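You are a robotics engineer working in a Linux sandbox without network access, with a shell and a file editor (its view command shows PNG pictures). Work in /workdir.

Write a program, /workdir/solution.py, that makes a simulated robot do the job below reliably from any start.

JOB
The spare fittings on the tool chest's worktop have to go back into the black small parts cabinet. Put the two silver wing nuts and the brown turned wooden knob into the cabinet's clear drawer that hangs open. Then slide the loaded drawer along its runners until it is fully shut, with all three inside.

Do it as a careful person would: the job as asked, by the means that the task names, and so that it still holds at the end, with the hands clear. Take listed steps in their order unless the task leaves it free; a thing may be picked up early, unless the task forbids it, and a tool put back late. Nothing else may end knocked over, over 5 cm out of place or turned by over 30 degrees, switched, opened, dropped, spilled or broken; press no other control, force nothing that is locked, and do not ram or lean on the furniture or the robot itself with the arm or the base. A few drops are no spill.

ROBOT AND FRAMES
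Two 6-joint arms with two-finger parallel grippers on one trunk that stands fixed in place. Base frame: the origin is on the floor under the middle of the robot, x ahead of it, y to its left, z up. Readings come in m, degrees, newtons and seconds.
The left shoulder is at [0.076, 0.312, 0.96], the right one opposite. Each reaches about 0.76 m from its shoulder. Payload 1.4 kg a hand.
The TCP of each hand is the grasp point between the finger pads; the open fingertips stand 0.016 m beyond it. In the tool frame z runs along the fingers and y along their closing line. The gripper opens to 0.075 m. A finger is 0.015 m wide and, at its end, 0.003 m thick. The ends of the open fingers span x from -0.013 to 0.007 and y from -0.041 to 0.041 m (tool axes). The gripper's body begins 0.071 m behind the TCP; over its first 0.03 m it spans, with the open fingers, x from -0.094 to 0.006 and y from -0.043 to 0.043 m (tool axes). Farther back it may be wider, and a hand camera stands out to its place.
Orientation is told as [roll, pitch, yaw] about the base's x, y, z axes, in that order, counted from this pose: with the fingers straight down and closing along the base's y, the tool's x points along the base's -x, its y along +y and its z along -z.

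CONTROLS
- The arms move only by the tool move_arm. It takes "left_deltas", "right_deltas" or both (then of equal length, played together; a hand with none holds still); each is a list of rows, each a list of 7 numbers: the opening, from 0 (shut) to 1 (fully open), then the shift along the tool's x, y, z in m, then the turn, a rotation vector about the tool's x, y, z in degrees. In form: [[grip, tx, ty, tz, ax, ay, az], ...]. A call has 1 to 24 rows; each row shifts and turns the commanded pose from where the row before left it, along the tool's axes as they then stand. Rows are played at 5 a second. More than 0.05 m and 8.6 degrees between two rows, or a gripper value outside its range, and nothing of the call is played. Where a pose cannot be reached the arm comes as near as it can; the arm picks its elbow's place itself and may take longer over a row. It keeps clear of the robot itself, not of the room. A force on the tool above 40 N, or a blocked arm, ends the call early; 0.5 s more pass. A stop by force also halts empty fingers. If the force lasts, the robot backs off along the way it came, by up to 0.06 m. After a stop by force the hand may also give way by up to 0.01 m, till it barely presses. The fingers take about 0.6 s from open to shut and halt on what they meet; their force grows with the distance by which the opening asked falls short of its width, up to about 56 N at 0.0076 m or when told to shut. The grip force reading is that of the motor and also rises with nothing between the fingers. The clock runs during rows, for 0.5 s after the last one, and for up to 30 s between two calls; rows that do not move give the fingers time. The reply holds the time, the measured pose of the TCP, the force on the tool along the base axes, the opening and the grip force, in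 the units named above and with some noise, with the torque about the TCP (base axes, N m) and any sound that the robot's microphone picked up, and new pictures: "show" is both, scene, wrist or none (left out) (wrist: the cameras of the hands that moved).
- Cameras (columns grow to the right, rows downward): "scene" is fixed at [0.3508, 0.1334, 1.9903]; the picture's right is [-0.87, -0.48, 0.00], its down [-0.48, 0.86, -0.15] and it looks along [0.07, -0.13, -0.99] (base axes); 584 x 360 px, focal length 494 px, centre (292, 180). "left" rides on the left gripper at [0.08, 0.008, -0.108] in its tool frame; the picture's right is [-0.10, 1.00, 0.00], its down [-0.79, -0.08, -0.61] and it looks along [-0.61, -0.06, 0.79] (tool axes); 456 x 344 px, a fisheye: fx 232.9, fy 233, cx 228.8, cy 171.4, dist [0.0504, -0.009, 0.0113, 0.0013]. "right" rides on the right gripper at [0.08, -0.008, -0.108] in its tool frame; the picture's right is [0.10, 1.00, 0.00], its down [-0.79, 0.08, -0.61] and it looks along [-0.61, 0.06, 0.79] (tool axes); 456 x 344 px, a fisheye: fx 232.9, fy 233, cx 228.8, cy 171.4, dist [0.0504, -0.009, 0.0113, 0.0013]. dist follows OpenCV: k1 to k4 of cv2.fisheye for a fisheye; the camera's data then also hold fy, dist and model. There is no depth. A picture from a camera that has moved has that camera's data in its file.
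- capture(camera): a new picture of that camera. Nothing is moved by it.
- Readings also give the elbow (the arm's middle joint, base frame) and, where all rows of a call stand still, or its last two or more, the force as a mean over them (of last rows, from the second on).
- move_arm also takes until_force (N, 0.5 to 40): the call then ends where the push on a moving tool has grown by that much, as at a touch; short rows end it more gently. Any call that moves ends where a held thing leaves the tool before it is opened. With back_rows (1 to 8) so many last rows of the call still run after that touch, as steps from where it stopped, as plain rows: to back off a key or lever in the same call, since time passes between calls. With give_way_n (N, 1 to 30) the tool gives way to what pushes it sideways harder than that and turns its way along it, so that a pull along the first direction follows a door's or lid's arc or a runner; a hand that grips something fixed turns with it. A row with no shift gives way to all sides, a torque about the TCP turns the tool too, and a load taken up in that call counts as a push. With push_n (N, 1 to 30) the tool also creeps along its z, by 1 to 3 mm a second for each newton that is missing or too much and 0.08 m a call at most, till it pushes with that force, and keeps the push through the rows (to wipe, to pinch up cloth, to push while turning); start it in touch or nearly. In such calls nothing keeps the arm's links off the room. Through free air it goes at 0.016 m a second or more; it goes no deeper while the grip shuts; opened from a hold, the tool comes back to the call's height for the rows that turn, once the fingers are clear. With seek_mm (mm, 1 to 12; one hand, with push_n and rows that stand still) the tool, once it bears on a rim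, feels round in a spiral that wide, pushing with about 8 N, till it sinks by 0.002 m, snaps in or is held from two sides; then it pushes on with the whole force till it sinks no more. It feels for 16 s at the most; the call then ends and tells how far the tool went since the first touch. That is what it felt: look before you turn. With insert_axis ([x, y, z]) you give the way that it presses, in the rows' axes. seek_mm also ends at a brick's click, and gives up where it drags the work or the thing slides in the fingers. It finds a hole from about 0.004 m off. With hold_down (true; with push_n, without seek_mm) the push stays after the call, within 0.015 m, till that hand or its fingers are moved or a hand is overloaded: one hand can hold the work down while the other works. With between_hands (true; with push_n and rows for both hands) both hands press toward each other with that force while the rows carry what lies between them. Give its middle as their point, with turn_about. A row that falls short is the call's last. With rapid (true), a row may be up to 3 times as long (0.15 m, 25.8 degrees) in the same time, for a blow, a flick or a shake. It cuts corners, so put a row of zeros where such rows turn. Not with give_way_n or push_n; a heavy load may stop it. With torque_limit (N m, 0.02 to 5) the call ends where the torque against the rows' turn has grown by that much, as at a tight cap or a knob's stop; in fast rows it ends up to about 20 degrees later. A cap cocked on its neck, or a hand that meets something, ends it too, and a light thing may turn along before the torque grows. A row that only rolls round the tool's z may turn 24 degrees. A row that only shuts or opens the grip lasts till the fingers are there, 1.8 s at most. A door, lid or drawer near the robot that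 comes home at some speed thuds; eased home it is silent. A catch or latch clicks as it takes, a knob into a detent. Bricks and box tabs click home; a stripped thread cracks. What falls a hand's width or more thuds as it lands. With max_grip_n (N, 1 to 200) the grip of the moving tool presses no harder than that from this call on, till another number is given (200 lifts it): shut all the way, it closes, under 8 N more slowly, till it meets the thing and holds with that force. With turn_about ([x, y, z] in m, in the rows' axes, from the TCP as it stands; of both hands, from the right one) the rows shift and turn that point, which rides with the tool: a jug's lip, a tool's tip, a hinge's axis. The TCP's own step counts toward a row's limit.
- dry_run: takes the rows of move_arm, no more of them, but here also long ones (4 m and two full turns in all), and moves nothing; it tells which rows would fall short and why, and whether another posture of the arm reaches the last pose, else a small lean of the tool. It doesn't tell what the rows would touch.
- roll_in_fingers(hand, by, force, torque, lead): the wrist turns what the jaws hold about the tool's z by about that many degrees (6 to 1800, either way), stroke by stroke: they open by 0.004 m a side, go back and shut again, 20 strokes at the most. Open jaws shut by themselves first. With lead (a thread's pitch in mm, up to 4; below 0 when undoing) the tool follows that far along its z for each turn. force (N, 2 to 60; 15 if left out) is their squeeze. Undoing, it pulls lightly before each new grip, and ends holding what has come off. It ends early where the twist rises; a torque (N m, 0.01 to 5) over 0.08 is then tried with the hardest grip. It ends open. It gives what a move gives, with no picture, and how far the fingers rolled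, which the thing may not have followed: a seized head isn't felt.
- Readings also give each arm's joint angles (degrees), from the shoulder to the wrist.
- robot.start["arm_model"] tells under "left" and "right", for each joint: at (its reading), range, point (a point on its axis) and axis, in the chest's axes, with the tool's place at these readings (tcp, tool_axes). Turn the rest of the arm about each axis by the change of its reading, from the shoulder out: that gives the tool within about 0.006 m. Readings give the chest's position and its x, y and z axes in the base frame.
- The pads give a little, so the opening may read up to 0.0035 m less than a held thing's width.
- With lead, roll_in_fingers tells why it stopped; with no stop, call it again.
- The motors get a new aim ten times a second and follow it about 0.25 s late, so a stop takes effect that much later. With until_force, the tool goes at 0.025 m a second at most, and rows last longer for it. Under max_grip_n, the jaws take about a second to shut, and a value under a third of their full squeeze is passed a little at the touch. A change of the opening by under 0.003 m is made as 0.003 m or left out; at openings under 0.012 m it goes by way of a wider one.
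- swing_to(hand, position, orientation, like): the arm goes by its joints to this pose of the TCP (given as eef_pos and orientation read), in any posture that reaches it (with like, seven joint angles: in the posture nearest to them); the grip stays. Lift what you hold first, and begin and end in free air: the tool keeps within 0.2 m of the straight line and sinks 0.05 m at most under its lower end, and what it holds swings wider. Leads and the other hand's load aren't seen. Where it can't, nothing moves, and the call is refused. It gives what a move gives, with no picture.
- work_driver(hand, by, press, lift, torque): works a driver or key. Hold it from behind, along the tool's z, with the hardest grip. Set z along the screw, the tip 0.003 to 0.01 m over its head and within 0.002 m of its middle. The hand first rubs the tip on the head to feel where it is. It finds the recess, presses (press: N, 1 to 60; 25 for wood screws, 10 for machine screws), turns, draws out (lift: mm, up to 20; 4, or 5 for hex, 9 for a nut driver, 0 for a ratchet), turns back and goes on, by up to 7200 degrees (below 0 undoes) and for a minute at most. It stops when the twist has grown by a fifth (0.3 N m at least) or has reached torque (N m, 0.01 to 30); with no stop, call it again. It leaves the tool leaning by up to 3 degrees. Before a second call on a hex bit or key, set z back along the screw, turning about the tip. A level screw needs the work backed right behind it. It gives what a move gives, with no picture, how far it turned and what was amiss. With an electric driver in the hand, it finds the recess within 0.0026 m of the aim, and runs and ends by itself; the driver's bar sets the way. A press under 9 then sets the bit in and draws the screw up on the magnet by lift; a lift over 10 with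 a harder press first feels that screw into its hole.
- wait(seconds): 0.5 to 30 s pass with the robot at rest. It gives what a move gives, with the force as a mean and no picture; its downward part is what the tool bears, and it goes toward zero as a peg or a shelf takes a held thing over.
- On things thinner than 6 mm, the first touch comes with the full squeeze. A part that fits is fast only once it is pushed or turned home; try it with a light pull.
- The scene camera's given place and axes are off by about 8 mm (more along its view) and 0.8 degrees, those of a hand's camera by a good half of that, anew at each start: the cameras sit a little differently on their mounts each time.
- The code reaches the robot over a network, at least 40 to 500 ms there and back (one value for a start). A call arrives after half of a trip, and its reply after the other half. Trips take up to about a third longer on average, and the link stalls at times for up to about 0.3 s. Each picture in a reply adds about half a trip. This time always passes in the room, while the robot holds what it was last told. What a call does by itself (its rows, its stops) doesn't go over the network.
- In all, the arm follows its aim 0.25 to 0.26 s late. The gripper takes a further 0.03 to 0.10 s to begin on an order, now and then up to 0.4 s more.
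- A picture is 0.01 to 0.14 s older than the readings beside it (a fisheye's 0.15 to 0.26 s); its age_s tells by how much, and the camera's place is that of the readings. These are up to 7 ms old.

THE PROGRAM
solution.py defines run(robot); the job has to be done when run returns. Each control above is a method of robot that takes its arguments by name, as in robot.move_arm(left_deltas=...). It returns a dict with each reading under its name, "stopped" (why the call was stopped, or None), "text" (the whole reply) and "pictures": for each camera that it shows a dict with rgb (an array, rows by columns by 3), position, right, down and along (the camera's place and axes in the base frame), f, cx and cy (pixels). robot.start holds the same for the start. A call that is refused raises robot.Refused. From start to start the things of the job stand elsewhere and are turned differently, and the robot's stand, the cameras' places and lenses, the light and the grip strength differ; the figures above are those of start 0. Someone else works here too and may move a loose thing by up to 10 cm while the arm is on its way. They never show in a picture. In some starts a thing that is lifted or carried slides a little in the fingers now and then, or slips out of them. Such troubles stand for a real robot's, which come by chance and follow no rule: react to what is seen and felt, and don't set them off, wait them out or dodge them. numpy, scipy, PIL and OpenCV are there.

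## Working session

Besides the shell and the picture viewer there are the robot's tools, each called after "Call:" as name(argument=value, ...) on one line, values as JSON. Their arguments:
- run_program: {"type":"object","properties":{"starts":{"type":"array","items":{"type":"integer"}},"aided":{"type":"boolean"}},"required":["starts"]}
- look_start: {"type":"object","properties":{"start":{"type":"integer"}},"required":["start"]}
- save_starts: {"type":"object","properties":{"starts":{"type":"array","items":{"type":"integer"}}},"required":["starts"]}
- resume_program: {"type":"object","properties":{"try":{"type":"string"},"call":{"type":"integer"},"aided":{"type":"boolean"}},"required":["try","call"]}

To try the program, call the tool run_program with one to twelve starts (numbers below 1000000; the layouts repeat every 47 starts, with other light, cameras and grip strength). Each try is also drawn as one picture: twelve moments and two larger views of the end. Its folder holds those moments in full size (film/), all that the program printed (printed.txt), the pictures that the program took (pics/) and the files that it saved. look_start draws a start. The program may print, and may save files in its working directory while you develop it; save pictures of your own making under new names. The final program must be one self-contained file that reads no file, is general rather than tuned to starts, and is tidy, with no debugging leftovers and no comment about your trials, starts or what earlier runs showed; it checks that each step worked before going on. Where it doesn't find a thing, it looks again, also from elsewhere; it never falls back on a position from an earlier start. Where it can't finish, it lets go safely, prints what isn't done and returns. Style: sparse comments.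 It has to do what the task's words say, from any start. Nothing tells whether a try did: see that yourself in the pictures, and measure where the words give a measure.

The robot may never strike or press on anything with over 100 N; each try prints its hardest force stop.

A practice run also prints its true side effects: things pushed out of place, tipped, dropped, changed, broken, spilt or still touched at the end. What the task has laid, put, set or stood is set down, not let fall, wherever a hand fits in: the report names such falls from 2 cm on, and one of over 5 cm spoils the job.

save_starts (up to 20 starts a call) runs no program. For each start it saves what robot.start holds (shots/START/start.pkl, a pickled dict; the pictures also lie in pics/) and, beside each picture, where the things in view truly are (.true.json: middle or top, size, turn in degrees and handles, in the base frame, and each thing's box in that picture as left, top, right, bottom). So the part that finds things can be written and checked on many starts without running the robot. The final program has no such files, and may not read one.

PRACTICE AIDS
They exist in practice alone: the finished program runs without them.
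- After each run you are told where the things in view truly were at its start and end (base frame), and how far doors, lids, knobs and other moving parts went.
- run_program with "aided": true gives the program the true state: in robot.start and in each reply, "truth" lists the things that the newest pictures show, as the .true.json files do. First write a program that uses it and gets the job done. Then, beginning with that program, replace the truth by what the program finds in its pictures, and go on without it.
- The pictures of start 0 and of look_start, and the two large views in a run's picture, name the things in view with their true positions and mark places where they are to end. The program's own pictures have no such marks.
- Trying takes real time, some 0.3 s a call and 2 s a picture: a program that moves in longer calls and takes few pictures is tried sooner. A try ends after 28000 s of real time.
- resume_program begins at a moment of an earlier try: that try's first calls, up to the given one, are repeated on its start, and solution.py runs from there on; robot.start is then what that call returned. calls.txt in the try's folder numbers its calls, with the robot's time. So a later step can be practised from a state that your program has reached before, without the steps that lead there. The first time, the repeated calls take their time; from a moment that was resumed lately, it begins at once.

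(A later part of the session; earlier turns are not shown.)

```bash
cd /workdir; cat src/d_arm.py src/e_hand.py
```

```text
SIDES = {"left": 1, "right": -1}
ARM_BASE, SHOULDER_OUT = np.array([0.06, 0.3, 0.96]), 0.02
UPPER_ARM, FOREARM, WRIST_LINK = 0.264, 0.2523, 0.0739
WRIST_TO_TCP = np.array([0.044, 0, 0.1664])
# Joints here: azimuth, upper arm's rise, elbow's bend, wrist's pitch, yaw and roll, in degrees.
JOINT_LOW = np.array([-140, -28, 18, -74, -85, -115])
JOINT_HIGH = np.array([140, 175, 158, 98, 85, 115])
FULL_GAP = 0.075
# A finger's sections in the tool frame: z, lowest x, thickness.
FINGER = ((0.016, -0.008, 0.003), (0.008, -0.016, 0.005), (0, -0.024, 0.006), (-0.011, -0.037, 0.009),
          (-0.024, -0.056, 0.014), (-0.038, -0.094, 0.021), (-0.05, -0.094, 0.026), (-0.062, -0.094, 0.024))
FINGER_FACE = 0.006


def arm_frames(side, joints):
    """Elbow, wrist, the wrist's centre, its yaw axis, and the tool's place and axes."""
    azimuth, rise, bend, pitch, yaw, roll = np.moveaxis(np.radians(joints)[..., None], -2, 0)
    out, across = np.cos(azimuth) * X + np.sin(azimuth) * Y, np.cos(azimuth) * Y - np.sin(azimuth) * X

    def way(angle):
        return np.cos(angle) * out + np.sin(angle) * Z

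    elbow = ARM_BASE * (1, SIDES[side], 1) + SHOULDER_OUT * out + UPPER_ARM * way(rise)
    wrist = elbow + FOREARM * way(rise - bend)
    slope = rise - bend - pitch
    centre, back = wrist + WRIST_LINK * way(slope), way(slope + np.pi / 2)
    z = np.cos(yaw) * way(slope) + np.sin(yaw) * across
    x = -np.cos(roll) * back - np.sin(roll) * np.cross(z, back)
    axes = np.stack([x, np.cross(z, x), z], -1)
    return elbow, wrist, centre, back, centre + axes @ WRIST_TO_TCP, axes


def joints_for(side, place, axes, least_bend=0.0):
    centre = place - axes @ WRIST_TO_TCP - ARM_BASE * (1, SIDES[side], 1)
    out = unit(centre * (1, 1, 0))
    x, z = np.broadcast_arrays(axes[..., 0], axes[..., 2], centre)[:2]
    slope = np.arctan2(z[..., 2], dot(z, out))
    back = np.cos(slope)[..., None] * Z - np.sin(slope)[..., None] * out
    far = dot(centre, out) - SHOULDER_OUT - WRIST_LINK * np.cos(slope)
    high = centre[..., 2] - WRIST_LINK * np.sin(slope)
    bend = np.arccos(np.clip((far**2 + high**2 - UPPER_ARM**2 - FOREARM**2) / (2 * UPPER_ARM * FOREARM),
                             -1, np.cos(np.radians(least_bend))))
    rise = np.arctan2(high, far) + np.arctan2(FOREARM * np.sin(bend), UPPER_ARM + FOREARM * np.cos(bend))
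    return np.degrees(np.stack([np.arctan2(out[..., 1], out[..., 0]), rise, bend, rise - bend - slope,
                                np.arcsin(dot(z, np.cross(Z, out))),
                                np.arctan2(dot(np.cross(x, back), z), -dot(back, x))], -1))


def joint_room(joints):
    """How many degrees the joint nearest to its limit has left."""
    return np.minimum(joints - JOINT_LOW, JOINT_HIGH - joints).min(axis=-1)


def within_reach(side, place, axes):
    joints = joints_for(side, place, axes, least_bend=11)
    return arm_frames(side, np.clip(joints, JOINT_LOW - (0, 0, 7, 0, 0, 0), JOINT_HIGH + 1))[4:]


def attitude(heading, pitch, lean=0.0):
    """Tool axes: fingers pitched forward from straight down, leant sideways, turned to heading."""
    heading, pitch, lean = (a[..., None] for a in np.broadcast_arrays(heading, pitch, lean))
    return turn(heading * Z) @ turn(lean * X) @ turn(-pitch * Y) @ FINGERS_DOWN


def finger_points(gap, sign):
    return np.array([(x, sign * (gap / 2 + y), z) for z, low, thick in FINGER for y in (0, thick)
                     for x in np.linspace(low, FINGER_FACE, 2 + int((FINGER_FACE - low) / 0.014))])


def body_points():
    return np.array([(x, y, z) for x in np.linspace(-0.094, FINGER_FACE, 7)
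                     for y in np.linspace(-0.043, 0.043, 6) for z in (-0.071, -0.09)
                     if abs(y) > 0.04 or not -0.09 < x < 0])


def arm_spheres(side, joints, gap, load=None):
    """Centres and radii of spheres that cover the hand, its load and the forearm."""
    elbow, wrist, centre, back, place, axes = arm_frames(side, joints)
    shell = np.vstack([finger_points(gap, 1), finger_points(gap, -1), body_points()])
    balls = [(-0.044, 0, z, 0.031) for z in (-0.105, -0.13, -0.155, -0.18)]
    balls += [(x, 0, -0.118, 0.006) for x in np.arange(-0.01, 0.07, 0.013)]
    balls += [(0.086, 0.008 * SIDES[side], -0.117, 0.019)] + ([load] if load is not None else [])
    balls = np.vstack([np.column_stack([shell, np.zeros(len(shell))]), balls])
    links = [centre + 0.04 * back, centre + 0.065 * back] + [wrist + s * (elbow - wrist) for s in np.linspace(0, 1, 6)]
    points = np.concatenate([place[..., None, :] + balls[:, :3] @ np.swapaxes(axes, -1, -2), np.stack(links, -2)], -2)
    return points, np.concatenate([balls[:, 3], np.full(len(links), 0.04)])


def finger_outline(gap):
    """The edges by which the fingers stand out against the background in their own camera."""
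    inner = ((4.8, 0.4, 16.8), (-6.7, 0.5, 16.8), (-24, 1.2, 0), (-40, 2.8, -15))
    outer = ((4.8, 3.0, 16.8), (4.8, 7.9, -10.1), (4.8, 14.1, -25), (4.8, 20.4, -40))
    tip = ((4.8, 0.7, 16.8), (4.8, 2.4, 16.8))
    lines = []
    for sign in (1, -1):
        for path, side in ((inner, -sign * Y), (outer, sign * Y), (tip, Z), (tip, Z), (tip, Z)):
            path = (np.array(path) / 1000 + gap / 2 * Y) * (1, sign, 1)
            lines += [(a, b, side, 0) for a, b in zip(path, path[1:])]
    return Edges(lines, 0.002)


class Misreading:
    """How far the tool lies from its reading, learnt from one look after another by a Kalman filter."""

    # The furniture's x, y and yaw; the arm's azimuth and its three wrist joints; what is left over.
    LASTING = (0.012, 0.012, 1.0, 0.7, 2.0, 2.0, 2.0)
    PASSING = (0.0025,) * 3 + (0.5,) * 3

    def __init__(self, side):
        self.side, self.joints = side, np.zeros(6)
        self.amounts, self.doubt = np.zeros(13), np.diag(self.LASTING + self.PASSING) ** 2

    def effects(self, place, axes):
        """The tool's shift and turn for a unit of each cause."""
        _, wrist, centre, back, place, _ = arm_frames(self.side, joints_for(self.side, place, axes))
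        hinges = ((Z, 0.75 * X), (Z, ARM_BASE * (1, SIDES[self.side], 1)),
                  (unit(np.cross(back, centre - wrist)), wrist), (back, centre), (axes[..., 2], centre))
        turns = [np.concatenate(np.broadcast_arrays(np.radians(np.cross(axis, place - point)), axis), -1)
                 for axis, point in hinges]
        return np.stack(np.broadcast_arrays(*np.eye(6)[:2], *turns, *np.eye(6)), -1)

    def true(self, place, axes):
        change = self.effects(place, axes) @ self.amounts
        return place + change[..., :3], turn(change[..., 3:]) @ axes

    def as_read(self, place, axes):
        read = place, axes
        for _ in range(2):
            change = self.effects(*read) @ self.amounts
            read = place - change[..., :3], turn(-change[..., 3:]) @ axes
        return read

    def learn(self, view, furniture, place, axes):
        """Corrects the estimate by the furniture's edges in a view, and gives the view as corrected."""
        joints, effects = joints_for(self.side, place, axes), self.effects(place, axes)
        kept = np.repeat([1, np.exp(-(norm(joints - self.joints) + 3) / 70)], (7, 6))
        self.joints, self.amounts = joints, kept * self.amounts
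        self.doubt = np.outer(kept, kept) * self.doubt + np.diag((1 - kept**2) * np.square(self.LASTING + self.PASSING))
        spread, guess = np.linalg.cholesky(effects @ self.doubt @ effects.T), effects @ self.amounts
        fit = Fit(view, furniture.edges(view.moved(guess, place)), place, spread, guess)
        self.fit = fit
        if fit.agreeing >= 25 and fit.share > 0.4:
            gain = self.doubt @ np.linalg.solve(spread, effects).T
            self.amounts = self.amounts + gain @ fit.error
            self.doubt = self.doubt - gain @ (np.eye(6) - fit.doubt) @ gain.T
        return view.moved(effects @ self.amounts, place)


class Hand:
    """One arm. Its poses are true ones: the readings corrected by what its camera sees."""

    def __init__(self, robot, side):
        self.robot, self.side = robot, side
        self.opening = 1.0
        self.grasp = self.load = None
        self.mount, self.mount_share = None, -1
        self.misreading = Misreading(side)
        self.take(robot.start)
        self.aim = self.read
        self.calibrate(robot.start["pictures"][side])
        self.field = self.mounted(robot.start["pictures"][side])

    def take(self, reply):
        angles = reply[f"{self.side}_orientation"]
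        self.read = (np.array(reply[f"{self.side}_eef_pos"]),
                     Rotation.from_euler("xyz", angles, degrees=True).as_matrix() @ FINGERS_DOWN)
        self.gap = reply[f"{self.side}_finger_gap"]
        self.force = np.array(reply[f"{self.side}_force"])
        self.heard = str(reply.get("heard", ""))
        self.emptied = "left the tool" in str(reply.get("stopped"))
        return reply

    @property
    def pose(self):
        return self.misreading.true(*self.read)

    @property
    def joints(self):
        return joints_for(self.side, *self.pose)

    def slack(self, place, axes):
        """How many degrees the joints have to spare at these poses."""
        return np.minimum(joint_room(joints_for(self.side, *self.misreading.as_read(place, axes))),
                          joint_room(joints_for(self.side, place, axes)) + 8)

    def play(self, aims, **options):
        """Plays poses as the motors count them. False if a force stopped the arm."""
        for first in range(0, len(aims), 24):
            rows = []
            for aim in aims[first:first + 24]:
                place, axes = within_reach(self.side, *aim)
                shift, twist = (place - self.aim[0]) @ self.aim[1], turn_of(self.aim[1].T @ axes)
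                rows.append([self.opening, *shift.tolist(), *twist.tolist()])
                self.aim = place, axes
            reply = self.take(self.robot.move_arm(**{f"{self.side}_deltas": rows}, **options))
            if reply["stopped"] or "out of reach" in reply["text"]:
                self.aim = self.read
                return False
        return True

    def follow(self, path, step, **options):
        """Moves along path(share), easing in and out, by at most step per row."""
        shares = np.linspace(0, 1, 25)
        places, axes = (np.array(part) for part in zip(*map(path, shares)))
        twists = turn_of(axes[1:] @ np.swapaxes(axes[:-1], 1, 2))
        rows = np.cumsum([0, *np.maximum(norm(np.diff(places, axis=0)) / step, norm(twists) / 5.5) + 1e-6])
        count = int(1.25 * rows[-1]) + 2
        even = np.arange(1, count + 1) / count
        eased = even - np.sin(2 * np.pi * even) / (8 * np.pi)
        place, axes = self.misreading.as_read(*path(0))
        lead, twist = self.aim[0] - place, turn_of(self.aim[1] @ axes.T)
        aims = []
        for done, share in zip(even, np.interp(eased * rows[-1], rows, shares)):
            place, axes = self.misreading.as_read(*path(share))
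            aims.append((place + (1 - done) * lead, turn((1 - done) * twist) @ axes))
        return self.play(aims + aims[-1:], **options)

    def line(self, place, axes=None, step=0.015, **options):
        start, start_axes = self.pose
        twist = np.zeros(3) if axes is None else turn_of(axes @ start_axes.T)
        return self.follow(lambda s: (start + s * (place - start), turn(s * twist) @ start_axes), step, **options)

    def swing(self, joints, step=0.035):
        start = self.joints
        return self.follow(lambda s: arm_frames(self.side, start + s * (joints - start))[4:], step)

    def settle(self, place, axes, within=0.0015, tries=4):
        """Leads the aim beyond the goal until sag and friction are made up for or the hand rests on something."""
        place, axes = self.misreading.as_read(place, axes)
        for _ in range(tries):
            lead = self.aim[0] - self.read[0]
            if norm(place - self.read[0]) < within or (lead[2] < -0.011 and self.force[2] > 4.5):
                break
            lead *= min(1, 0.022 / norm(lead))
            twist = np.clip(turn_of(self.aim[1] @ self.read[1].T), -2, 2)
            aim = place + lead, turn(twist) @ axes
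            if not self.play([aim, aim]):
                break

    def open_to(self, gap, rows=2):
        self.opening = float(np.clip(gap / FULL_GAP, 0, 1))
        self.play([self.aim] * rows)

    def take_load(self, grasp):
        if self.gap > 0.0008:
            middle = grasp.part.place + (0.014 if grasp.part.kind == "knob" else 0.009) * Z
            self.grasp, self.load = grasp, (*((middle - grasp.place()) @ grasp.axes), 0.022)

    def check_load(self):
        if self.load is not None and (self.gap < 0.0008 or self.emptied):
            self.load = None
            raise Trouble(f"the {self.grasp.part.kind} has slipped out")

    def hide_in(self, view):
        points, radii = arm_spheres(self.side, self.joints, self.gap)
        hidden = view.hidden.astype(np.uint8)
        for pixel, radius in zip(view.pixels(points), (radii + 0.02) * view.focal[0] / norm(points - view.place)):
            cv2.circle(hidden, np.rint(pixel).astype(int).tolist(), int(radius), 1, -1)
        view.hidden = hidden > 0

    def calibrate(self, picture):
        """Finds where the camera sits on the hand from the outline of the wide open fingers."""
        view = View(picture)
        place, axes = self.read
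        view.place, view.axes = (view.place - place) @ axes, axes.T @ view.axes
        fit = Fit(view, finger_outline(self.gap), view.place, np.diag([0.003] * 3 + [0.3] * 3))
        if fit.share > self.mount_share:
            view = fit.view if fit.share > 0.5 else view
            self.mount, self.mount_share = (view.place, view.axes), fit.share

    def mounted(self, picture):
        """A picture of this hand's camera as a view in the tool frame, with the hand itself hidden."""
        view = View(picture)
        view.place, view.axes = self.mount
        half = max(0.045, self.gap / 2 + 0.022)
        body = np.vstack([box_corners((-0.09, -half, -0.09), (FINGER_FACE, half, -0.055)),
                          box_corners((-0.07, -0.03, -0.13), (-0.02, 0.03, -0.09))])
        for points in (finger_points(self.gap, 1), finger_points(self.gap, -1), body):
            outline = cv2.convexHull(np.rint(view.pixels(points)).astype(np.int32))
            view.hidden = cv2.fillConvexPoly(view.hidden.astype(np.uint8), outline, 1) > 0
        return view

    def look(self, furniture=None):
        """A picture from this hand, placed by the furniture's edges, which also corrects the pose."""
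        picture = self.robot.capture(camera=self.side)["pictures"][self.side]
        if self.gap > 0.07 and self.mount_share < 0.95:
            self.calibrate(picture)
        view, (place, axes) = self.mounted(picture), self.read
        view.place, view.axes = place + axes @ view.place, axes @ view.axes
        return view if furniture is None else self.misreading.learn(view, furniture, place, axes)
```

```bash
cd /workdir; cat src/f_plan.py
```

```text
PAD = np.array([-0.002, 0, 0.010])
TRUNK = (-0.2, -0.42, 0), (0.12, 0.42, 0.915)
RIGHT_BOUND = -0.42


class Grasp:
    """A pose of the open fingers round a part, which follows small corrections of the part's place."""

    def __init__(self, hand, part, way, place, axes, gap, room, cost):
        self.hand, self.part, self.way, self.axes = hand, part, way, axes
        self.offset, self.gap, self.room, self.cost = place - part.place, gap, room, cost
        self.planned = part.place, part.heading, part.upright
        self.back = max([0.045] + [back for back in (0.06, 0.075, 0.09) if hand.slack(self.place(back), axes) > 8])

    def place(self, back=0.0):
        return self.part.place + self.offset + back * way_out(self.axes)

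    def depth(self, place):
        return dot(place - self.place(), way_out(self.axes))

    def still_fits(self):
        place, heading, upright = self.planned
        part = self.part
        twist = 0 if part.kind == "knob" and upright else abs((part.heading - heading + 90) % 180 - 90)
        return part.upright == upright and twist < 16 and norm(part.place - place) < np.clip(self.room / 2, 0.005, 0.02)


def way_out(axes):
    return unit(Z - axes[..., 2])


class Space:
    """What the arms have to keep clear of."""

    def __init__(self, furniture):
        self.furniture = furniture
        self.things = []

    def clearance(self, points, radii, but=None, hollow=False):
        local = self.furniture.local(points)
        gaps = [box_distance(local, *box) for box in self.furniture.boxes(hollow)]
        gaps += [box_distance(points, *TRUNK), points[..., 1] - RIGHT_BOUND]
        gaps += [thing.distance(points) for thing in self.things if thing is not but]
        return (np.min(gaps, axis=0) - radii).min(axis=-1)

    def room(self, hand, joints):
        """The clearance of the arm and its load from everything, the worktop included."""
        points, radii = arm_spheres(hand.side, joints, max(hand.gap, hand.opening * FULL_GAP), hand.load)
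        room = np.minimum(self.clearance(points, radii), (points[..., 2] - radii).min(axis=-1) - TOP)
        if hand.load is not None:
            x, y, _ = np.moveaxis(self.furniture.local(arm_frames(hand.side, joints)[4]), -1, 0)
            room = np.minimum(room, 0.02 + np.min([x - NEAR, y - RIGHT, LEFT - y], axis=0))
        return room

    def route(self, hand, start, goal):
        """Joint positions by way of which the hand gets to the goal, or None."""
        ends = self.room(hand, np.array([start, goal])) - 0.003

        def clear(*stops):
            path = np.vstack([np.linspace(a, b, 3 + int(np.abs(b - a).max() / 5)) for a, b in zip(stops, stops[1:])])
            places = arm_frames(hand.side, path)[4]
            need = np.minimum(ends[0] + 0.2 * norm(places - places[0]), ends[1] + 0.2 * norm(places - places[-1]))
            return np.all(self.room(hand, path) >= np.minimum(need, 0.03))

        if clear(start, goal):
            return [goal]
        rng = np.random.default_rng(0)
        for shares, scale in itertools.product(([0.5], [0.1, 0.9]), (1, 2)):
            shares = np.clip(shares + rng.normal(0, 0.2, (400, len(shares))), 0, 1)[..., None]
            detours = rng.normal((0, 15, 15, -8, 0, 0), (6, 14, 16, 14, 8, 10), (*shares.shape[:2], 6))
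            stops = start + shares * (goal - start) + scale * detours
            stops = stops[np.all((joint_room(stops) > 3) & (self.room(hand, stops) > 0.03), axis=1)]
            for via in sorted(stops, key=lambda s: norm(np.diff([start, *s, goal], axis=0) * (2, 2, 1, 1, 0.6, 0.4)).sum())[:80]:
                if clear(start, *via, goal):
                    return [*via, goal]
        return None

    def lookouts(self, hand, spots, rng):
        """Free joint positions over the worktop, and which of the spots the hand's camera sees from each."""
        x, y, z, heading, pitch = rng.uniform((NEAR - 0.05, RIGHT, 0.07, -70, -25), (-0.05, LEFT, 0.22, 70, 50), (1200, 5)).T
        places, axes = self.furniture.world(np.column_stack([x, y, z])), attitude(heading, pitch)
        joints = joints_for(hand.side, places, axes)
        points, radii = arm_spheres(hand.side, joints, FULL_GAP)
        free = ((hand.slack(places, axes) > 12) & (self.clearance(points, radii) > 0.035)
                & ((points[..., 2] - radii).min(axis=-1) > TOP + 0.04))
        for pose, place, frame in list(zip(joints[free], places[free], axes[free]))[:150]:
            eye = self.furniture.local(place + frame @ hand.field.place)
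            around = self.furniture.world(spots + box_corners((-0.02, -0.02), (0.02, 0.02))[:, None] @ (X, Y))
            framed = hand.field.shows(hand.field.pixels((around - place) @ frame)).all(axis=0)
            yield pose, framed & (slope(spots - eye) < 1.3) & self.furniture.in_sight(eye, spots)

    def grasp(self, part, hands, failed=()):
        """The best grasp on a part, or None. Ways that have failed count against it."""
        best = None
        for (number, (point, headings, gap, floor, base)), hand in itertools.product(enumerate(part.grips()), hands):
            way = hand.side, number
            base += 2 * failed.count(way)
            if best is not None and base > best.cost:
                continue
            heading, pitch, lean = (a.ravel() for a in np.meshgrid(headings, np.arange(-18, 55, 6.0), np.arange(-45, 46, 7.5)))
            axes = attitude(heading, pitch, lean)
            places = part.place + point - axes @ PAD
            tips = box_corners((-0.008, -gap / 2 - 0.003, 0.016), (FINGER_FACE, gap / 2 + 0.003, 0.016))
            lift = np.maximum(TOP + floor - places[:, 2] - (axes[:, 2] @ tips.T).min(axis=1), 0)
            places[:, 2] += lift - 0.0015 * min(len(failed), 2)
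            line = places[:, None] + np.array([0, 0.02, 0.045])[:, None] * way_out(axes)[:, None]
            joints = joints_for(hand.side, line, axes[:, None])
            slack = hand.slack(line, axes[:, None]).min(axis=1)
            skew = np.abs((heading - part.heading + 45) % 90 - 45) * (part.kind == "nut" or not part.upright)
            cost = (base + (lean / 22) ** 2 + (np.maximum(lift - 0.002, 0) / 0.004) ** 2 + (skew / 18) ** 2
                    + (np.maximum(np.abs(pitch - 8) - 12, 0) / 22) ** 2 + (np.maximum(16 - slack, 0) / 10) ** 2
                    + (np.maximum(6 - slack, 0) / 4) ** 2
                    + (joints[:, 0, 4] / 70) ** 2 + (joints[:, 0, 5] / 160) ** 2 + (joints[:, 0, 0] / 70) ** 2)
            order = [i for i in np.argsort(cost) if slack[i] > 0]
            for first in range(0, len(order), 60):
                rows = order[first:first + 60]
                if best is not None and cost[rows[0]] > best.cost:
                    break
                points, radii = arm_spheres(hand.side, joints[rows], gap)
                room = self.clearance(points, radii, but=part).min(axis=1)
                above = np.where(norm(points[:, 0] - part.place) > 0.06, points[:, 0, :, 2] - radii - TOP, 1).min(axis=1)
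                total = cost[rows] + (np.maximum(0.017 - room, 0) / 0.005) ** 2 + (np.maximum(0.016 - above, 0) / 0.004) ** 2
                k = total.argmin()
                if best is None or total[k] < best.cost:
                    best = Grasp(hand, part, way, places[rows[k]], axes[rows[k]], gap, room[k], total[k])
        return best

    def release(self, hand, gap):
        """The lowest pose that has the load inside the drawer, and a pose above it, or None."""
        furniture = self.furniture
        low, high = furniture.drawer()
        depth, across, height, pitch, swing = (a.ravel() for a in np.meshgrid(
            (0.04, 0.05, 0.06), (-0.02, -0.01, 0, 0.01, 0.02), np.arange(-0.05, 0.011, 0.005),
            np.arange(42, 85, 2.0), (0, 8, 16)))
        places = furniture.world(np.column_stack([low[0] + depth, furniture.column + across, high[2] + height]))
        out = places - ARM_BASE * (1, SIDES[hand.side], 1)
        axes = attitude(np.degrees(np.arctan2(out[:, 1], out[:, 0])) + SIDES[hand.side] * swing, pitch)
        joints = joints_for(hand.side, places, axes)
        loads = furniture.local(places + axes @ hand.load[:3])
        inside = np.minimum(loads[:, 0] - low[0], DRAWER_HALF - np.abs(loads[:, 1] - furniture.column))
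        slack = hand.slack(places, axes)
        cost = loads[:, 2] + 0.3 * np.abs(across)
        order = [i for i in np.argsort(cost) if slack[i] > 6 and inside[i] > hand.load[3] + 0.018]
        for first in range(0, len(order), 60):
            rows = order[first:first + 60]
            room = self.clearance(*arm_spheres(hand.side, joints[rows], gap), hollow=True)
            for i in np.array(rows)[room > 0.009]:
                for more in np.arange(0, 25, 2.0):
                    tilted = turn(-more * axes[i][:, 1]) @ axes[i]
                    place = places[i].copy()
                    place[2] = TOP + high[2] + 0.028 + hand.load[3] - (tilted @ hand.load[:3])[2]
                    if hand.slack(place, tilted) > 6:
                        return joints[i], joints_for(hand.side, place, tilted)
        return None

    def push(self, hand):
        """The cost, hand and pose with which shut fingertips best touch the shut drawer, or None."""
        furniture, side, best = self.furniture, hand.side, None
        shut = Furniture(*furniture.origin[:2], furniture.yaw)
        shut.column, shut.out = furniture.column, 0.0
        for across, pitch, heading in itertools.product((-0.03, 0, 0.03), (78, 82, 86), np.arange(-30, 31, 5.0)):
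            axes = furniture.axes @ attitude(heading, pitch)
            tip = np.array([0, furniture.column + SIDES[side] * across, ROWS[0] + LIP_HEIGHT + 0.032])
            place = furniture.world(tip) - 0.016 * axes[:, 2]
            ends = place - np.outer((-0.006, furniture.out + 0.04), furniture.axes[:, 0])
            slack = hand.slack(ends, axes).min()
            points, radii = arm_spheres(side, joints_for(side, place, axes), 0.0)
            behind = norm(points - place) > 0.03
            room = Space(shut).clearance(points[behind], radii[behind])
            cost = (np.maximum(22 - slack, 0) / 6) ** 2 + (heading / 20) ** 2 + (np.maximum(0.016 - room, 0) / 0.004) ** 2
            if slack > 3 and (best is None or cost < best[0]):
                best = cost, hand, place, axes
        return best
```

```bash
cd /workdir; cat src/g_job.py; cat dev/spy.py; cat dev/fault.py
```

```text
PARK = {"left": joints_for("left", np.array([0.22, 0.45, 1.05]), attitude(45, 12)),
        "right": joints_for("right", np.array([0.28, -0.3, 1.03]), attitude(0, 12))}
OVERLOOK = {side: joints_for(side, np.array([0.3, 0.28 * sign, 1.08]), attitude(-15 * sign, 20))
            for side, sign in SIDES.items()}
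SURE = 0.72


class Job:
    def __init__(self, robot):
        self.robot = robot
        self.hands = [Hand(robot, side) for side in SIDES]
        self.furniture = self.space = self.scene = None
        self.missing = {"nut": 2, "knob": 1}
        self.doubted, self.missed = [], []
        self.unconfirmed = self.shut = False
        self.rng = np.random.default_rng(0)

    def work(self):
        self.find_drawer()
        for _ in range(3):
            for _ in range(9):
                parts = self.parts() or self.search()
                if not parts:
                    break
                self.store(parts)
            if not any(self.missing.values()):
                break
            self.doubted = []
            self.scan()
        else:
            raise Trouble("not all parts could be put into the drawer")
        for _ in range(3):
            self.push_drawer()
            if self.shut:
                return
        raise Trouble("the drawer doesn't stay shut")

    def go(self, hand, goal):
        """Moves a hand along a free way to a joint position, with the other hand out of the way."""
        if goal is not PARK[hand.side]:
            self.park(but=hand)
        for _ in range(3):
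            stops = self.space.route(hand, hand.joints, goal)
            if stops is None:
                legs = [self.space.route(hand, *ends) for ends in ((hand.joints, PARK[hand.side]), (PARK[hand.side], goal))]
                if None in legs:
                    break
                stops = legs[0] + legs[1]
            if all(hand.swing(stop) for stop in stops):
                return
            hand.check_load()
            hand.look(self.furniture)
        raise Trouble(f"the {hand.side} hand finds no free way")

    def park(self, but=None):
        for hand in self.hands:
            if hand is not but and np.abs(hand.joints - PARK[hand.side]).max() > 12:
                self.go(hand, PARK[hand.side])

    def picture_from_above(self):
        view = View(self.robot.capture(camera="scene")["pictures"]["scene"])
        if self.scene is not None:
            view.place, view.axes = self.scene.place, self.scene.axes
        return view

    def find_cabinet(self):
        """The furniture as seen from above or else by a hand, and a picture from above."""
        view = self.picture_from_above()
        furniture = find_furniture(view)
        for hand in self.hands:
            if furniture is None:
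                hand.swing(OVERLOOK[hand.side])
                furniture = find_furniture(hand.look())
                hand.swing(PARK[hand.side])
                view = self.picture_from_above()
        if furniture is None:
            raise Trouble("the cabinet can't be seen")
        return furniture, Fit(view, furniture.edges(view), view.place, np.diag([0.005, 0.005, 0.008, 0.5, 0.5, 0.3])).view

    def find_drawer(self):
        for hand in self.hands:
            if hand.pose[0][2] < TOP + 0.1:
                hand.line(hand.pose[0] * (1, 1, 0) + (TOP + 0.1) * Z, step=0.025)
            hand.swing(PARK[hand.side])
        for _ in range(3):
            furniture, scene = self.find_cabinet()
            furniture.column, furniture.out = max(drawers_out(scene, furniture).items(), key=lambda item: item[1])
            if furniture.out > 0.07:
                break
        else:
            raise Trouble("no drawer stands open far enough")
        self.furniture, self.scene, self.space = furniture, scene, Space(furniture)
        self.note(scene)
        for hand in self.hands:
            # A first look at the cabinet tells how the hand's readings err.
            sign = SIDES[hand.side]
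            pose = furniture.world((-0.3, 0.13 * sign, 0.2)), furniture.axes @ attitude(-20 * sign, 38)
            if hand.slack(*pose) > 0 and self.space.room(hand, joints_for(hand.side, *pose)) > 0.025:
                self.look_from(hand, joints_for(hand.side, *pose))

    def note(self, view):
        """Adds what a view shows to the known things, in place of those that were unsure."""
        for thing in Flat(view, self.furniture).things():
            same = [known for known in self.space.things if known.distance(thing.place) < 0.012]
            if all(known.score < SURE < thing.score for known in same):
                self.space.things = [known for known in self.space.things if known not in same] + [thing]

    def scan(self):
        """A new look from above, which replaces what was known of the parts."""
        self.park()
        self.scene = self.picture_from_above()
        for hand in self.hands:
            hand.hide_in(self.scene)
        self.space.things = [thing for thing in self.space.things if thing.kind == "other"]
        self.furniture.out = drawers_out(self.scene, self.furniture)[self.furniture.column]
        self.note(self.scene)

    def look_from(self, hand, joints):
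        hand.opening = 1.0
        try:
            self.go(hand, joints)
        except Trouble as trouble:
            print(f"Looking from elsewhere: {trouble}.")
        else:
            self.note(hand.look(self.furniture))

    def parts(self):
        """The parts on the worktop that are worth a try."""
        def tries(part):
            wanted, sure = self.missing[part.kind] > 0, part.score > SURE
            return 3 if wanted and sure else wanted or sure

        return [thing for thing in self.space.things
                if thing.kind != "other" and count_near(self.doubted, thing) < tries(thing)]

    def search(self):
        """Looks the worktop over with the hands' cameras, first where the camera above can't see."""
        if not (any(self.missing.values()) or self.unconfirmed):
            return []
        self.unconfirmed = False
        spots = np.mgrid[NEAR + 0.01:FAR:0.02, RIGHT + 0.01:LEFT:0.02, 0:1].reshape(3, -1).T
        shown = (self.furniture.in_sight(self.furniture.local(self.scene.place), spots)
                 & self.scene.shows(self.scene.pixels(self.furniture.world(spots)), border=8))
        worth = np.where(shown, 1, 4)
        lookouts = [(hand, *lookout) for hand in self.hands for lookout in self.space.lookouts(hand, spots, self.rng)]
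        for _ in range(min(8, len(lookouts))):
            hand, joints, seen = max(lookouts, key=lambda lookout: worth[lookout[2]].sum())
            if self.parts() or worth[seen].sum() < 3:
                break
            self.look_from(hand, joints)
            worth[seen] = 0
        return self.parts()

    def store(self, parts):
        """Tries to bring the easiest of the parts into the drawer, and checks what came of it."""
        grasps = [grasp for grasp in map(self.plan, parts) if grasp is not None]
        if not grasps:
            print("Trying again: what is left can't be reached.")
            self.doubted += 3 * [part.place for part in parts]
            return
        grasp = min(grasps, key=lambda g: g.cost + 5 * count_near(self.doubted, g.part) - 10 * g.part.score)
        kind, before, lifted, released = grasp.part.kind, self.scene, False, False
        try:
            grasp = self.pick(grasp)
            lifted = True
            self.drop_in(grasp)
            released = True
        except Trouble as trouble:
            print(f"Trying again: {trouble}.")
            self.set_down()
        self.scan()
        arrived = lifted and drawer_changed(before, self.scene, self.furniture)
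        if arrived or released:
            self.missing[kind] = max(0, self.missing[kind] - 1)
            self.unconfirmed |= not (arrived and released)

    def plan(self, part):
        grasp = self.space.grasp(part, self.hands, [way for place, way in self.missed if norm(place - part.place) < 0.02])
        return grasp if grasp is not None and grasp.room > -0.004 else None

    def pick(self, grasp):
        """Lifts the part, and gives the grasp that it was taken with."""
        part = grasp.part
        for _ in range(4):
            hand = grasp.hand
            hand.opening = grasp.gap / FULL_GAP
            self.go(hand, joints_for(hand.side, grasp.place(grasp.back), grasp.axes))
            try:
                gripped = self.reach(grasp)
                if gripped:
                    hand.open_to(0)
                    hand.take_load(grasp)
            finally:
                self.back_off(grasp)
            if gripped and hand.load is None:
                self.missed.append((part.place, grasp.way))
                self.doubted.append(part.place)
                raise Trouble(f"the fingers shut beside the {part.kind}")
            if gripped:
                self.space.things.remove(part)
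                return grasp
            grasp = self.plan(part)
            if grasp is None:
                break
        self.doubted.append(part.place)
        raise Trouble(f"the hand doesn't get round the {part.kind}")

    @staticmethod
    def back_off(grasp):
        place = grasp.hand.pose[0]
        short = grasp.back - grasp.depth(place)
        if short > 0.015:
            grasp.hand.line(place + short * way_out(grasp.axes))

    def reach(self, grasp):
        """Brings the open fingers round the part. False if it no longer lies as it was planned for."""
        hand, part = grasp.hand, grasp.part
        for back, step, within in ((0.03, 0.015, 0.003), (0.0, 0.008, 0.0015)):
            self.sight(hand, part)
            if not grasp.still_fits():
                return False
            if back and grasp.room < 0.02:
                hand.settle(grasp.place(grasp.back), grasp.axes, 0.004)
            if not hand.line(grasp.place(back), grasp.axes, step):
                return False
            hand.settle(grasp.place(back), grasp.axes, within)
        return True

    def sight(self, hand, part):
        """Corrects the part's place by a close look."""
        view = hand.look(self.furniture)
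        flat = Flat(view, self.furniture, near=part.place)
        things = flat.things()
        alike = [thing for thing in things if thing.kind == part.kind and norm(thing.place - part.place) < 0.04]
        if not alike:
            mistaken = any(thing.kind == "other" and thing.distance(part.place) < 0.03 for thing in things)
            if part.score < SURE or flat.shows(part) and (mistaken or not count_near(self.doubted, part)):
                self.doubted.append(part.place)
                raise Trouble(f"the {part.kind} isn't where it was seen")
            return
        seen = min(alike, key=lambda thing: norm(thing.place - part.place))
        part.score = max(part.score, seen.score)
        if flat.shows(seen):
            # A flat or poor view tells little of the distance.
            clear = seen.score > 0.8 and flat.shows(part)
            ray = seen.place - view.place
            along, slant = unit(ray * (1, 1, 0)), (norm(ray[:2]) / ray[2]) ** 2
            doubt = slant / (slant + (6 if clear else 0.4))
            part.place = seen.place - doubt * along * dot(seen.place - part.place, along)
            if clear:
                part.heading, part.upright = seen.heading, seen.upright

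    def drop_in(self, grasp):
        hand = grasp.hand
        hand.check_load()
        gap = min(hand.gap + 0.02, FULL_GAP)
        poses = self.space.release(hand, gap)
        if poses is None:
            raise Trouble(f"the {hand.side} hand doesn't reach into the drawer")
        inside, above = poses
        self.go(hand, above)
        hand.look(self.furniture)
        hand.settle(*arm_frames(hand.side, above)[4:], 0.005, tries=2)
        hand.check_load()
        try:
            arrived = hand.swing(inside, 0.012)
            hand.check_load()
            if not arrived:
                raise Trouble("the hand is stopped over the drawer")
            hand.settle(*arm_frames(hand.side, inside)[4:], 0.004, tries=2)
            hand.check_load()
            hand.open_to(gap, rows=4)
            hand.load = None
        finally:
            hand.swing(above, 0.02)

    def set_down(self):
        """Puts what a hand still holds back where it was taken from."""
        for hand in self.hands:
            if hand.load is not None:
                grasp = hand.grasp
                try:
                    self.go(hand, joints_for(hand.side, grasp.place(grasp.back), grasp.axes))
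                    hand.look(self.furniture)
                    hand.line(grasp.place(0.002), grasp.axes, 0.008)
                except Trouble:
                    if hand.load is not None:
                        raise
                    continue
                hand.open_to(grasp.gap)
                hand.load = None
                hand.line(grasp.place(grasp.back))

    def push_drawer(self):
        furniture, inward = self.furniture, self.furniture.axes[:, 0]
        pushes = [push for push in map(self.space.push, self.hands) if push is not None]
        if not pushes:
            raise Trouble("the drawer's front can't be reached")
        _, hand, home, axes = min(pushes, key=lambda push: push[0])
        start = home - (furniture.out + 0.035) * inward
        hand.opening = 0.0
        self.go(hand, joints_for(hand.side, start, axes))
        hand.look(furniture)
        hand.settle(start, axes, 0.005, tries=2)
        stopped = not hand.line(home - 0.018 * inward, axes, 0.008)
        hand.look(furniture)
        sliding, clicked = -dot(hand.force, inward), False
        for _ in range(14):
            if stopped or clicked:
                break
            clicked = "click" in hand.heard
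            place, axes = hand.aim
            moving = hand.play([(place + step * inward, axes) for step in (0.0015, 0.003)], until_force=20)
            stopped = not moving or -dot(hand.force, inward) > sliding + 12
        furniture.out = max(0.0, dot(home - hand.pose[0], inward) - 0.003)
        hand.line(hand.pose[0] - 0.06 * inward + 0.01 * Z)
        self.park()
        furniture.out = drawers_out(self.picture_from_above(), furniture)[furniture.column]
        self.shut = (stopped or clicked) and furniture.out < (0.007 if clicked else 0.004)

    def give_up(self, reason):
        try:
            if self.space is not None:
                self.set_down()
                self.park()
        except (Trouble, self.robot.Refused) as trouble:
            print(f"The hands can't be cleared: {trouble}.")
        print(f"Not done: {reason}. Outside the drawer: {self.missing['nut']} wing nut(s) and "
              f"{self.missing['knob']} knob; the drawer isn't shut.")


def count_near(places, part):
    return sum(norm(place - part.place) < 0.02 for place in places)


def run(robot):
    job = Job(robot)
    try:
        job.work()
        print("Done: the wing nuts and the knob are in the drawer, and it is shut.")
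    except (Trouble, robot.Refused) as trouble:
        job.give_up(trouble)


import pickle, builtins, sys
LOG, OUT, NOW = [], [], [0]
def print(*a): OUT.append(f"{NOW[0]:6.1f} #{len(LOG)} " + ' '.join(map(str, a)))
def mm(v): return np.round(np.asarray(v) * 1000).astype(int).tolist()
def brief(p): return f"{p.kind}{'' if p.upright else '(lying)'} {mm(p.place[:2])} {p.heading % 360:.0f} s{p.score:.2f}"
class Spy:
    def __init__(s, robot): s.robot = robot; s.start = robot.start; s.Refused = robot.Refused
    def __getattr__(s, n):
        def f(**k):
            fr = sys._getframe(1); names = []
            while fr: names.append(fr.f_code.co_name); fr = fr.f_back
            r = getattr(s.robot, n)(**k); NOW[0] = r.get('time_s', NOW[0]); LOG.append((' '.join(names[:5]), n, k, dict(r)))
            if r.get('stopped'): print('STOPPED', r['stopped'], names[:6])
            if 'heard' in r: print('heard', r['heard'])
            if 'out of reach' in r['text']: print('REACH', [l for l in r['text'].split('\n') if 'out of reach' in l], names[:6])
            return r
        return f
def wrap(cls, name, after):
    old = getattr(cls, name)
    def new(*a, **k):
        r = old(*a, **k); after(r, *a); return r
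    setattr(cls, name, new)
VIEWS = []
def keep(view, furniture, near):
    truth = next((r.get('truth') for _, _, _, r in LOG[::-1] if r.get('pictures')), None)
    VIEWS.append(dict(view=dict(view.__dict__), furniture=dict(furniture.__dict__), near=None if near is None else np.array(near), truth=truth, call=len(LOG)))
_init = Flat.__init__
def _new(self, view, furniture, near=None): keep(view, furniture, near); _init(self, view, furniture, near)
Flat.__init__ = _new
wrap(Flat, 'things', lambda r, f: print('  sees', '; '.join(map(brief, r))))
wrap(Hand, 'look', lambda r, h, f=None: f and print('  look', h.side, h.misreading.fit.agreeing, f'{h.misreading.fit.share:.2f} u{norm(h.misreading.fit.error):.1f}', mm(h.pose[0]), 'err', mm(h.pose[0] - h.read[0]), turn_of(h.pose[1] @ h.read[1].T).round(1)))
wrap(Job, 'plan', lambda g, j, p: print('plan', brief(p), g and (g.way, 'room', mm(g.room), 'cost', round(float(g.cost), 1), 'back', g.back, joints_for(g.hand.side, g.place(), g.axes).round().tolist())))
wrap(Hand, 'take_load', lambda r, h, g: print('GRIP', g.part.kind, 'gap', h.gap, 'miss', mm(h.pose[0] - g.place()), 'lead', mm(h.aim[0] - h.read[0]), 'F', h.force))
wrap(Job, 'store', lambda r, j, p: print('MISSING', j.missing, 'out', j.furniture.out))
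wrap(Job, 'find_drawer', lambda r, j: print('furniture', mm(j.furniture.origin), j.furniture.yaw, j.furniture.column, j.furniture.out, [h.mount_share for h in j.hands]))
wrap(Job, 'push_drawer', lambda r, j: print('PUSHED', j.shut, j.furniture.out))
_dc = drawer_changed
def drawer_changed(*a):
    r = _dc(*a); print('changed', r); return r
_run = run
def run(robot):
    try: _run(Spy(robot))
    finally:
        for *_, r in LOG: r['pictures'] = {k: dict(v) for k, v in r.get('pictures', {}).items()}
        for v in VIEWS: v['view'].pop('light'); v['view'].pop('warmth')
        pickle.dump(LOG, open('log.pkl', 'wb')); pickle.dump(VIEWS, open('views.pkl', 'wb')); open('out.txt', 'w').write('\n'.join(OUT) + '\n')
        builtins.print('\n'.join(l for l in OUT if any(w in l for w in ('Trying', 'Done', 'done', 'STOPPED', 'REACH'))))
FAULTS = {'knob': 2, 'nut': 1}
_things = Flat.things
Flat.things = lambda s: [t for t in _things(s) if t.kind != 'nut' or s.eye[2] < 0.6]
_drop = Job.drop_in
def drop_in(self, grasp):
    hand = grasp.hand
    if FAULTS[grasp.part.kind]:
        FAULTS[grasp.part.kind] -= 1
        above = self.space.release(hand, 0.03)[1]
        stop = self.space.route(hand, hand.joints, above)[0]
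        hand.swing(hand.joints + 0.3 * (stop - hand.joints))
        print('FAULT at', mm(hand.pose[0])); hand.open_to(0.05); hand.open_to(0)
    _drop(self, grasp)
Job.drop_in = drop_in
```

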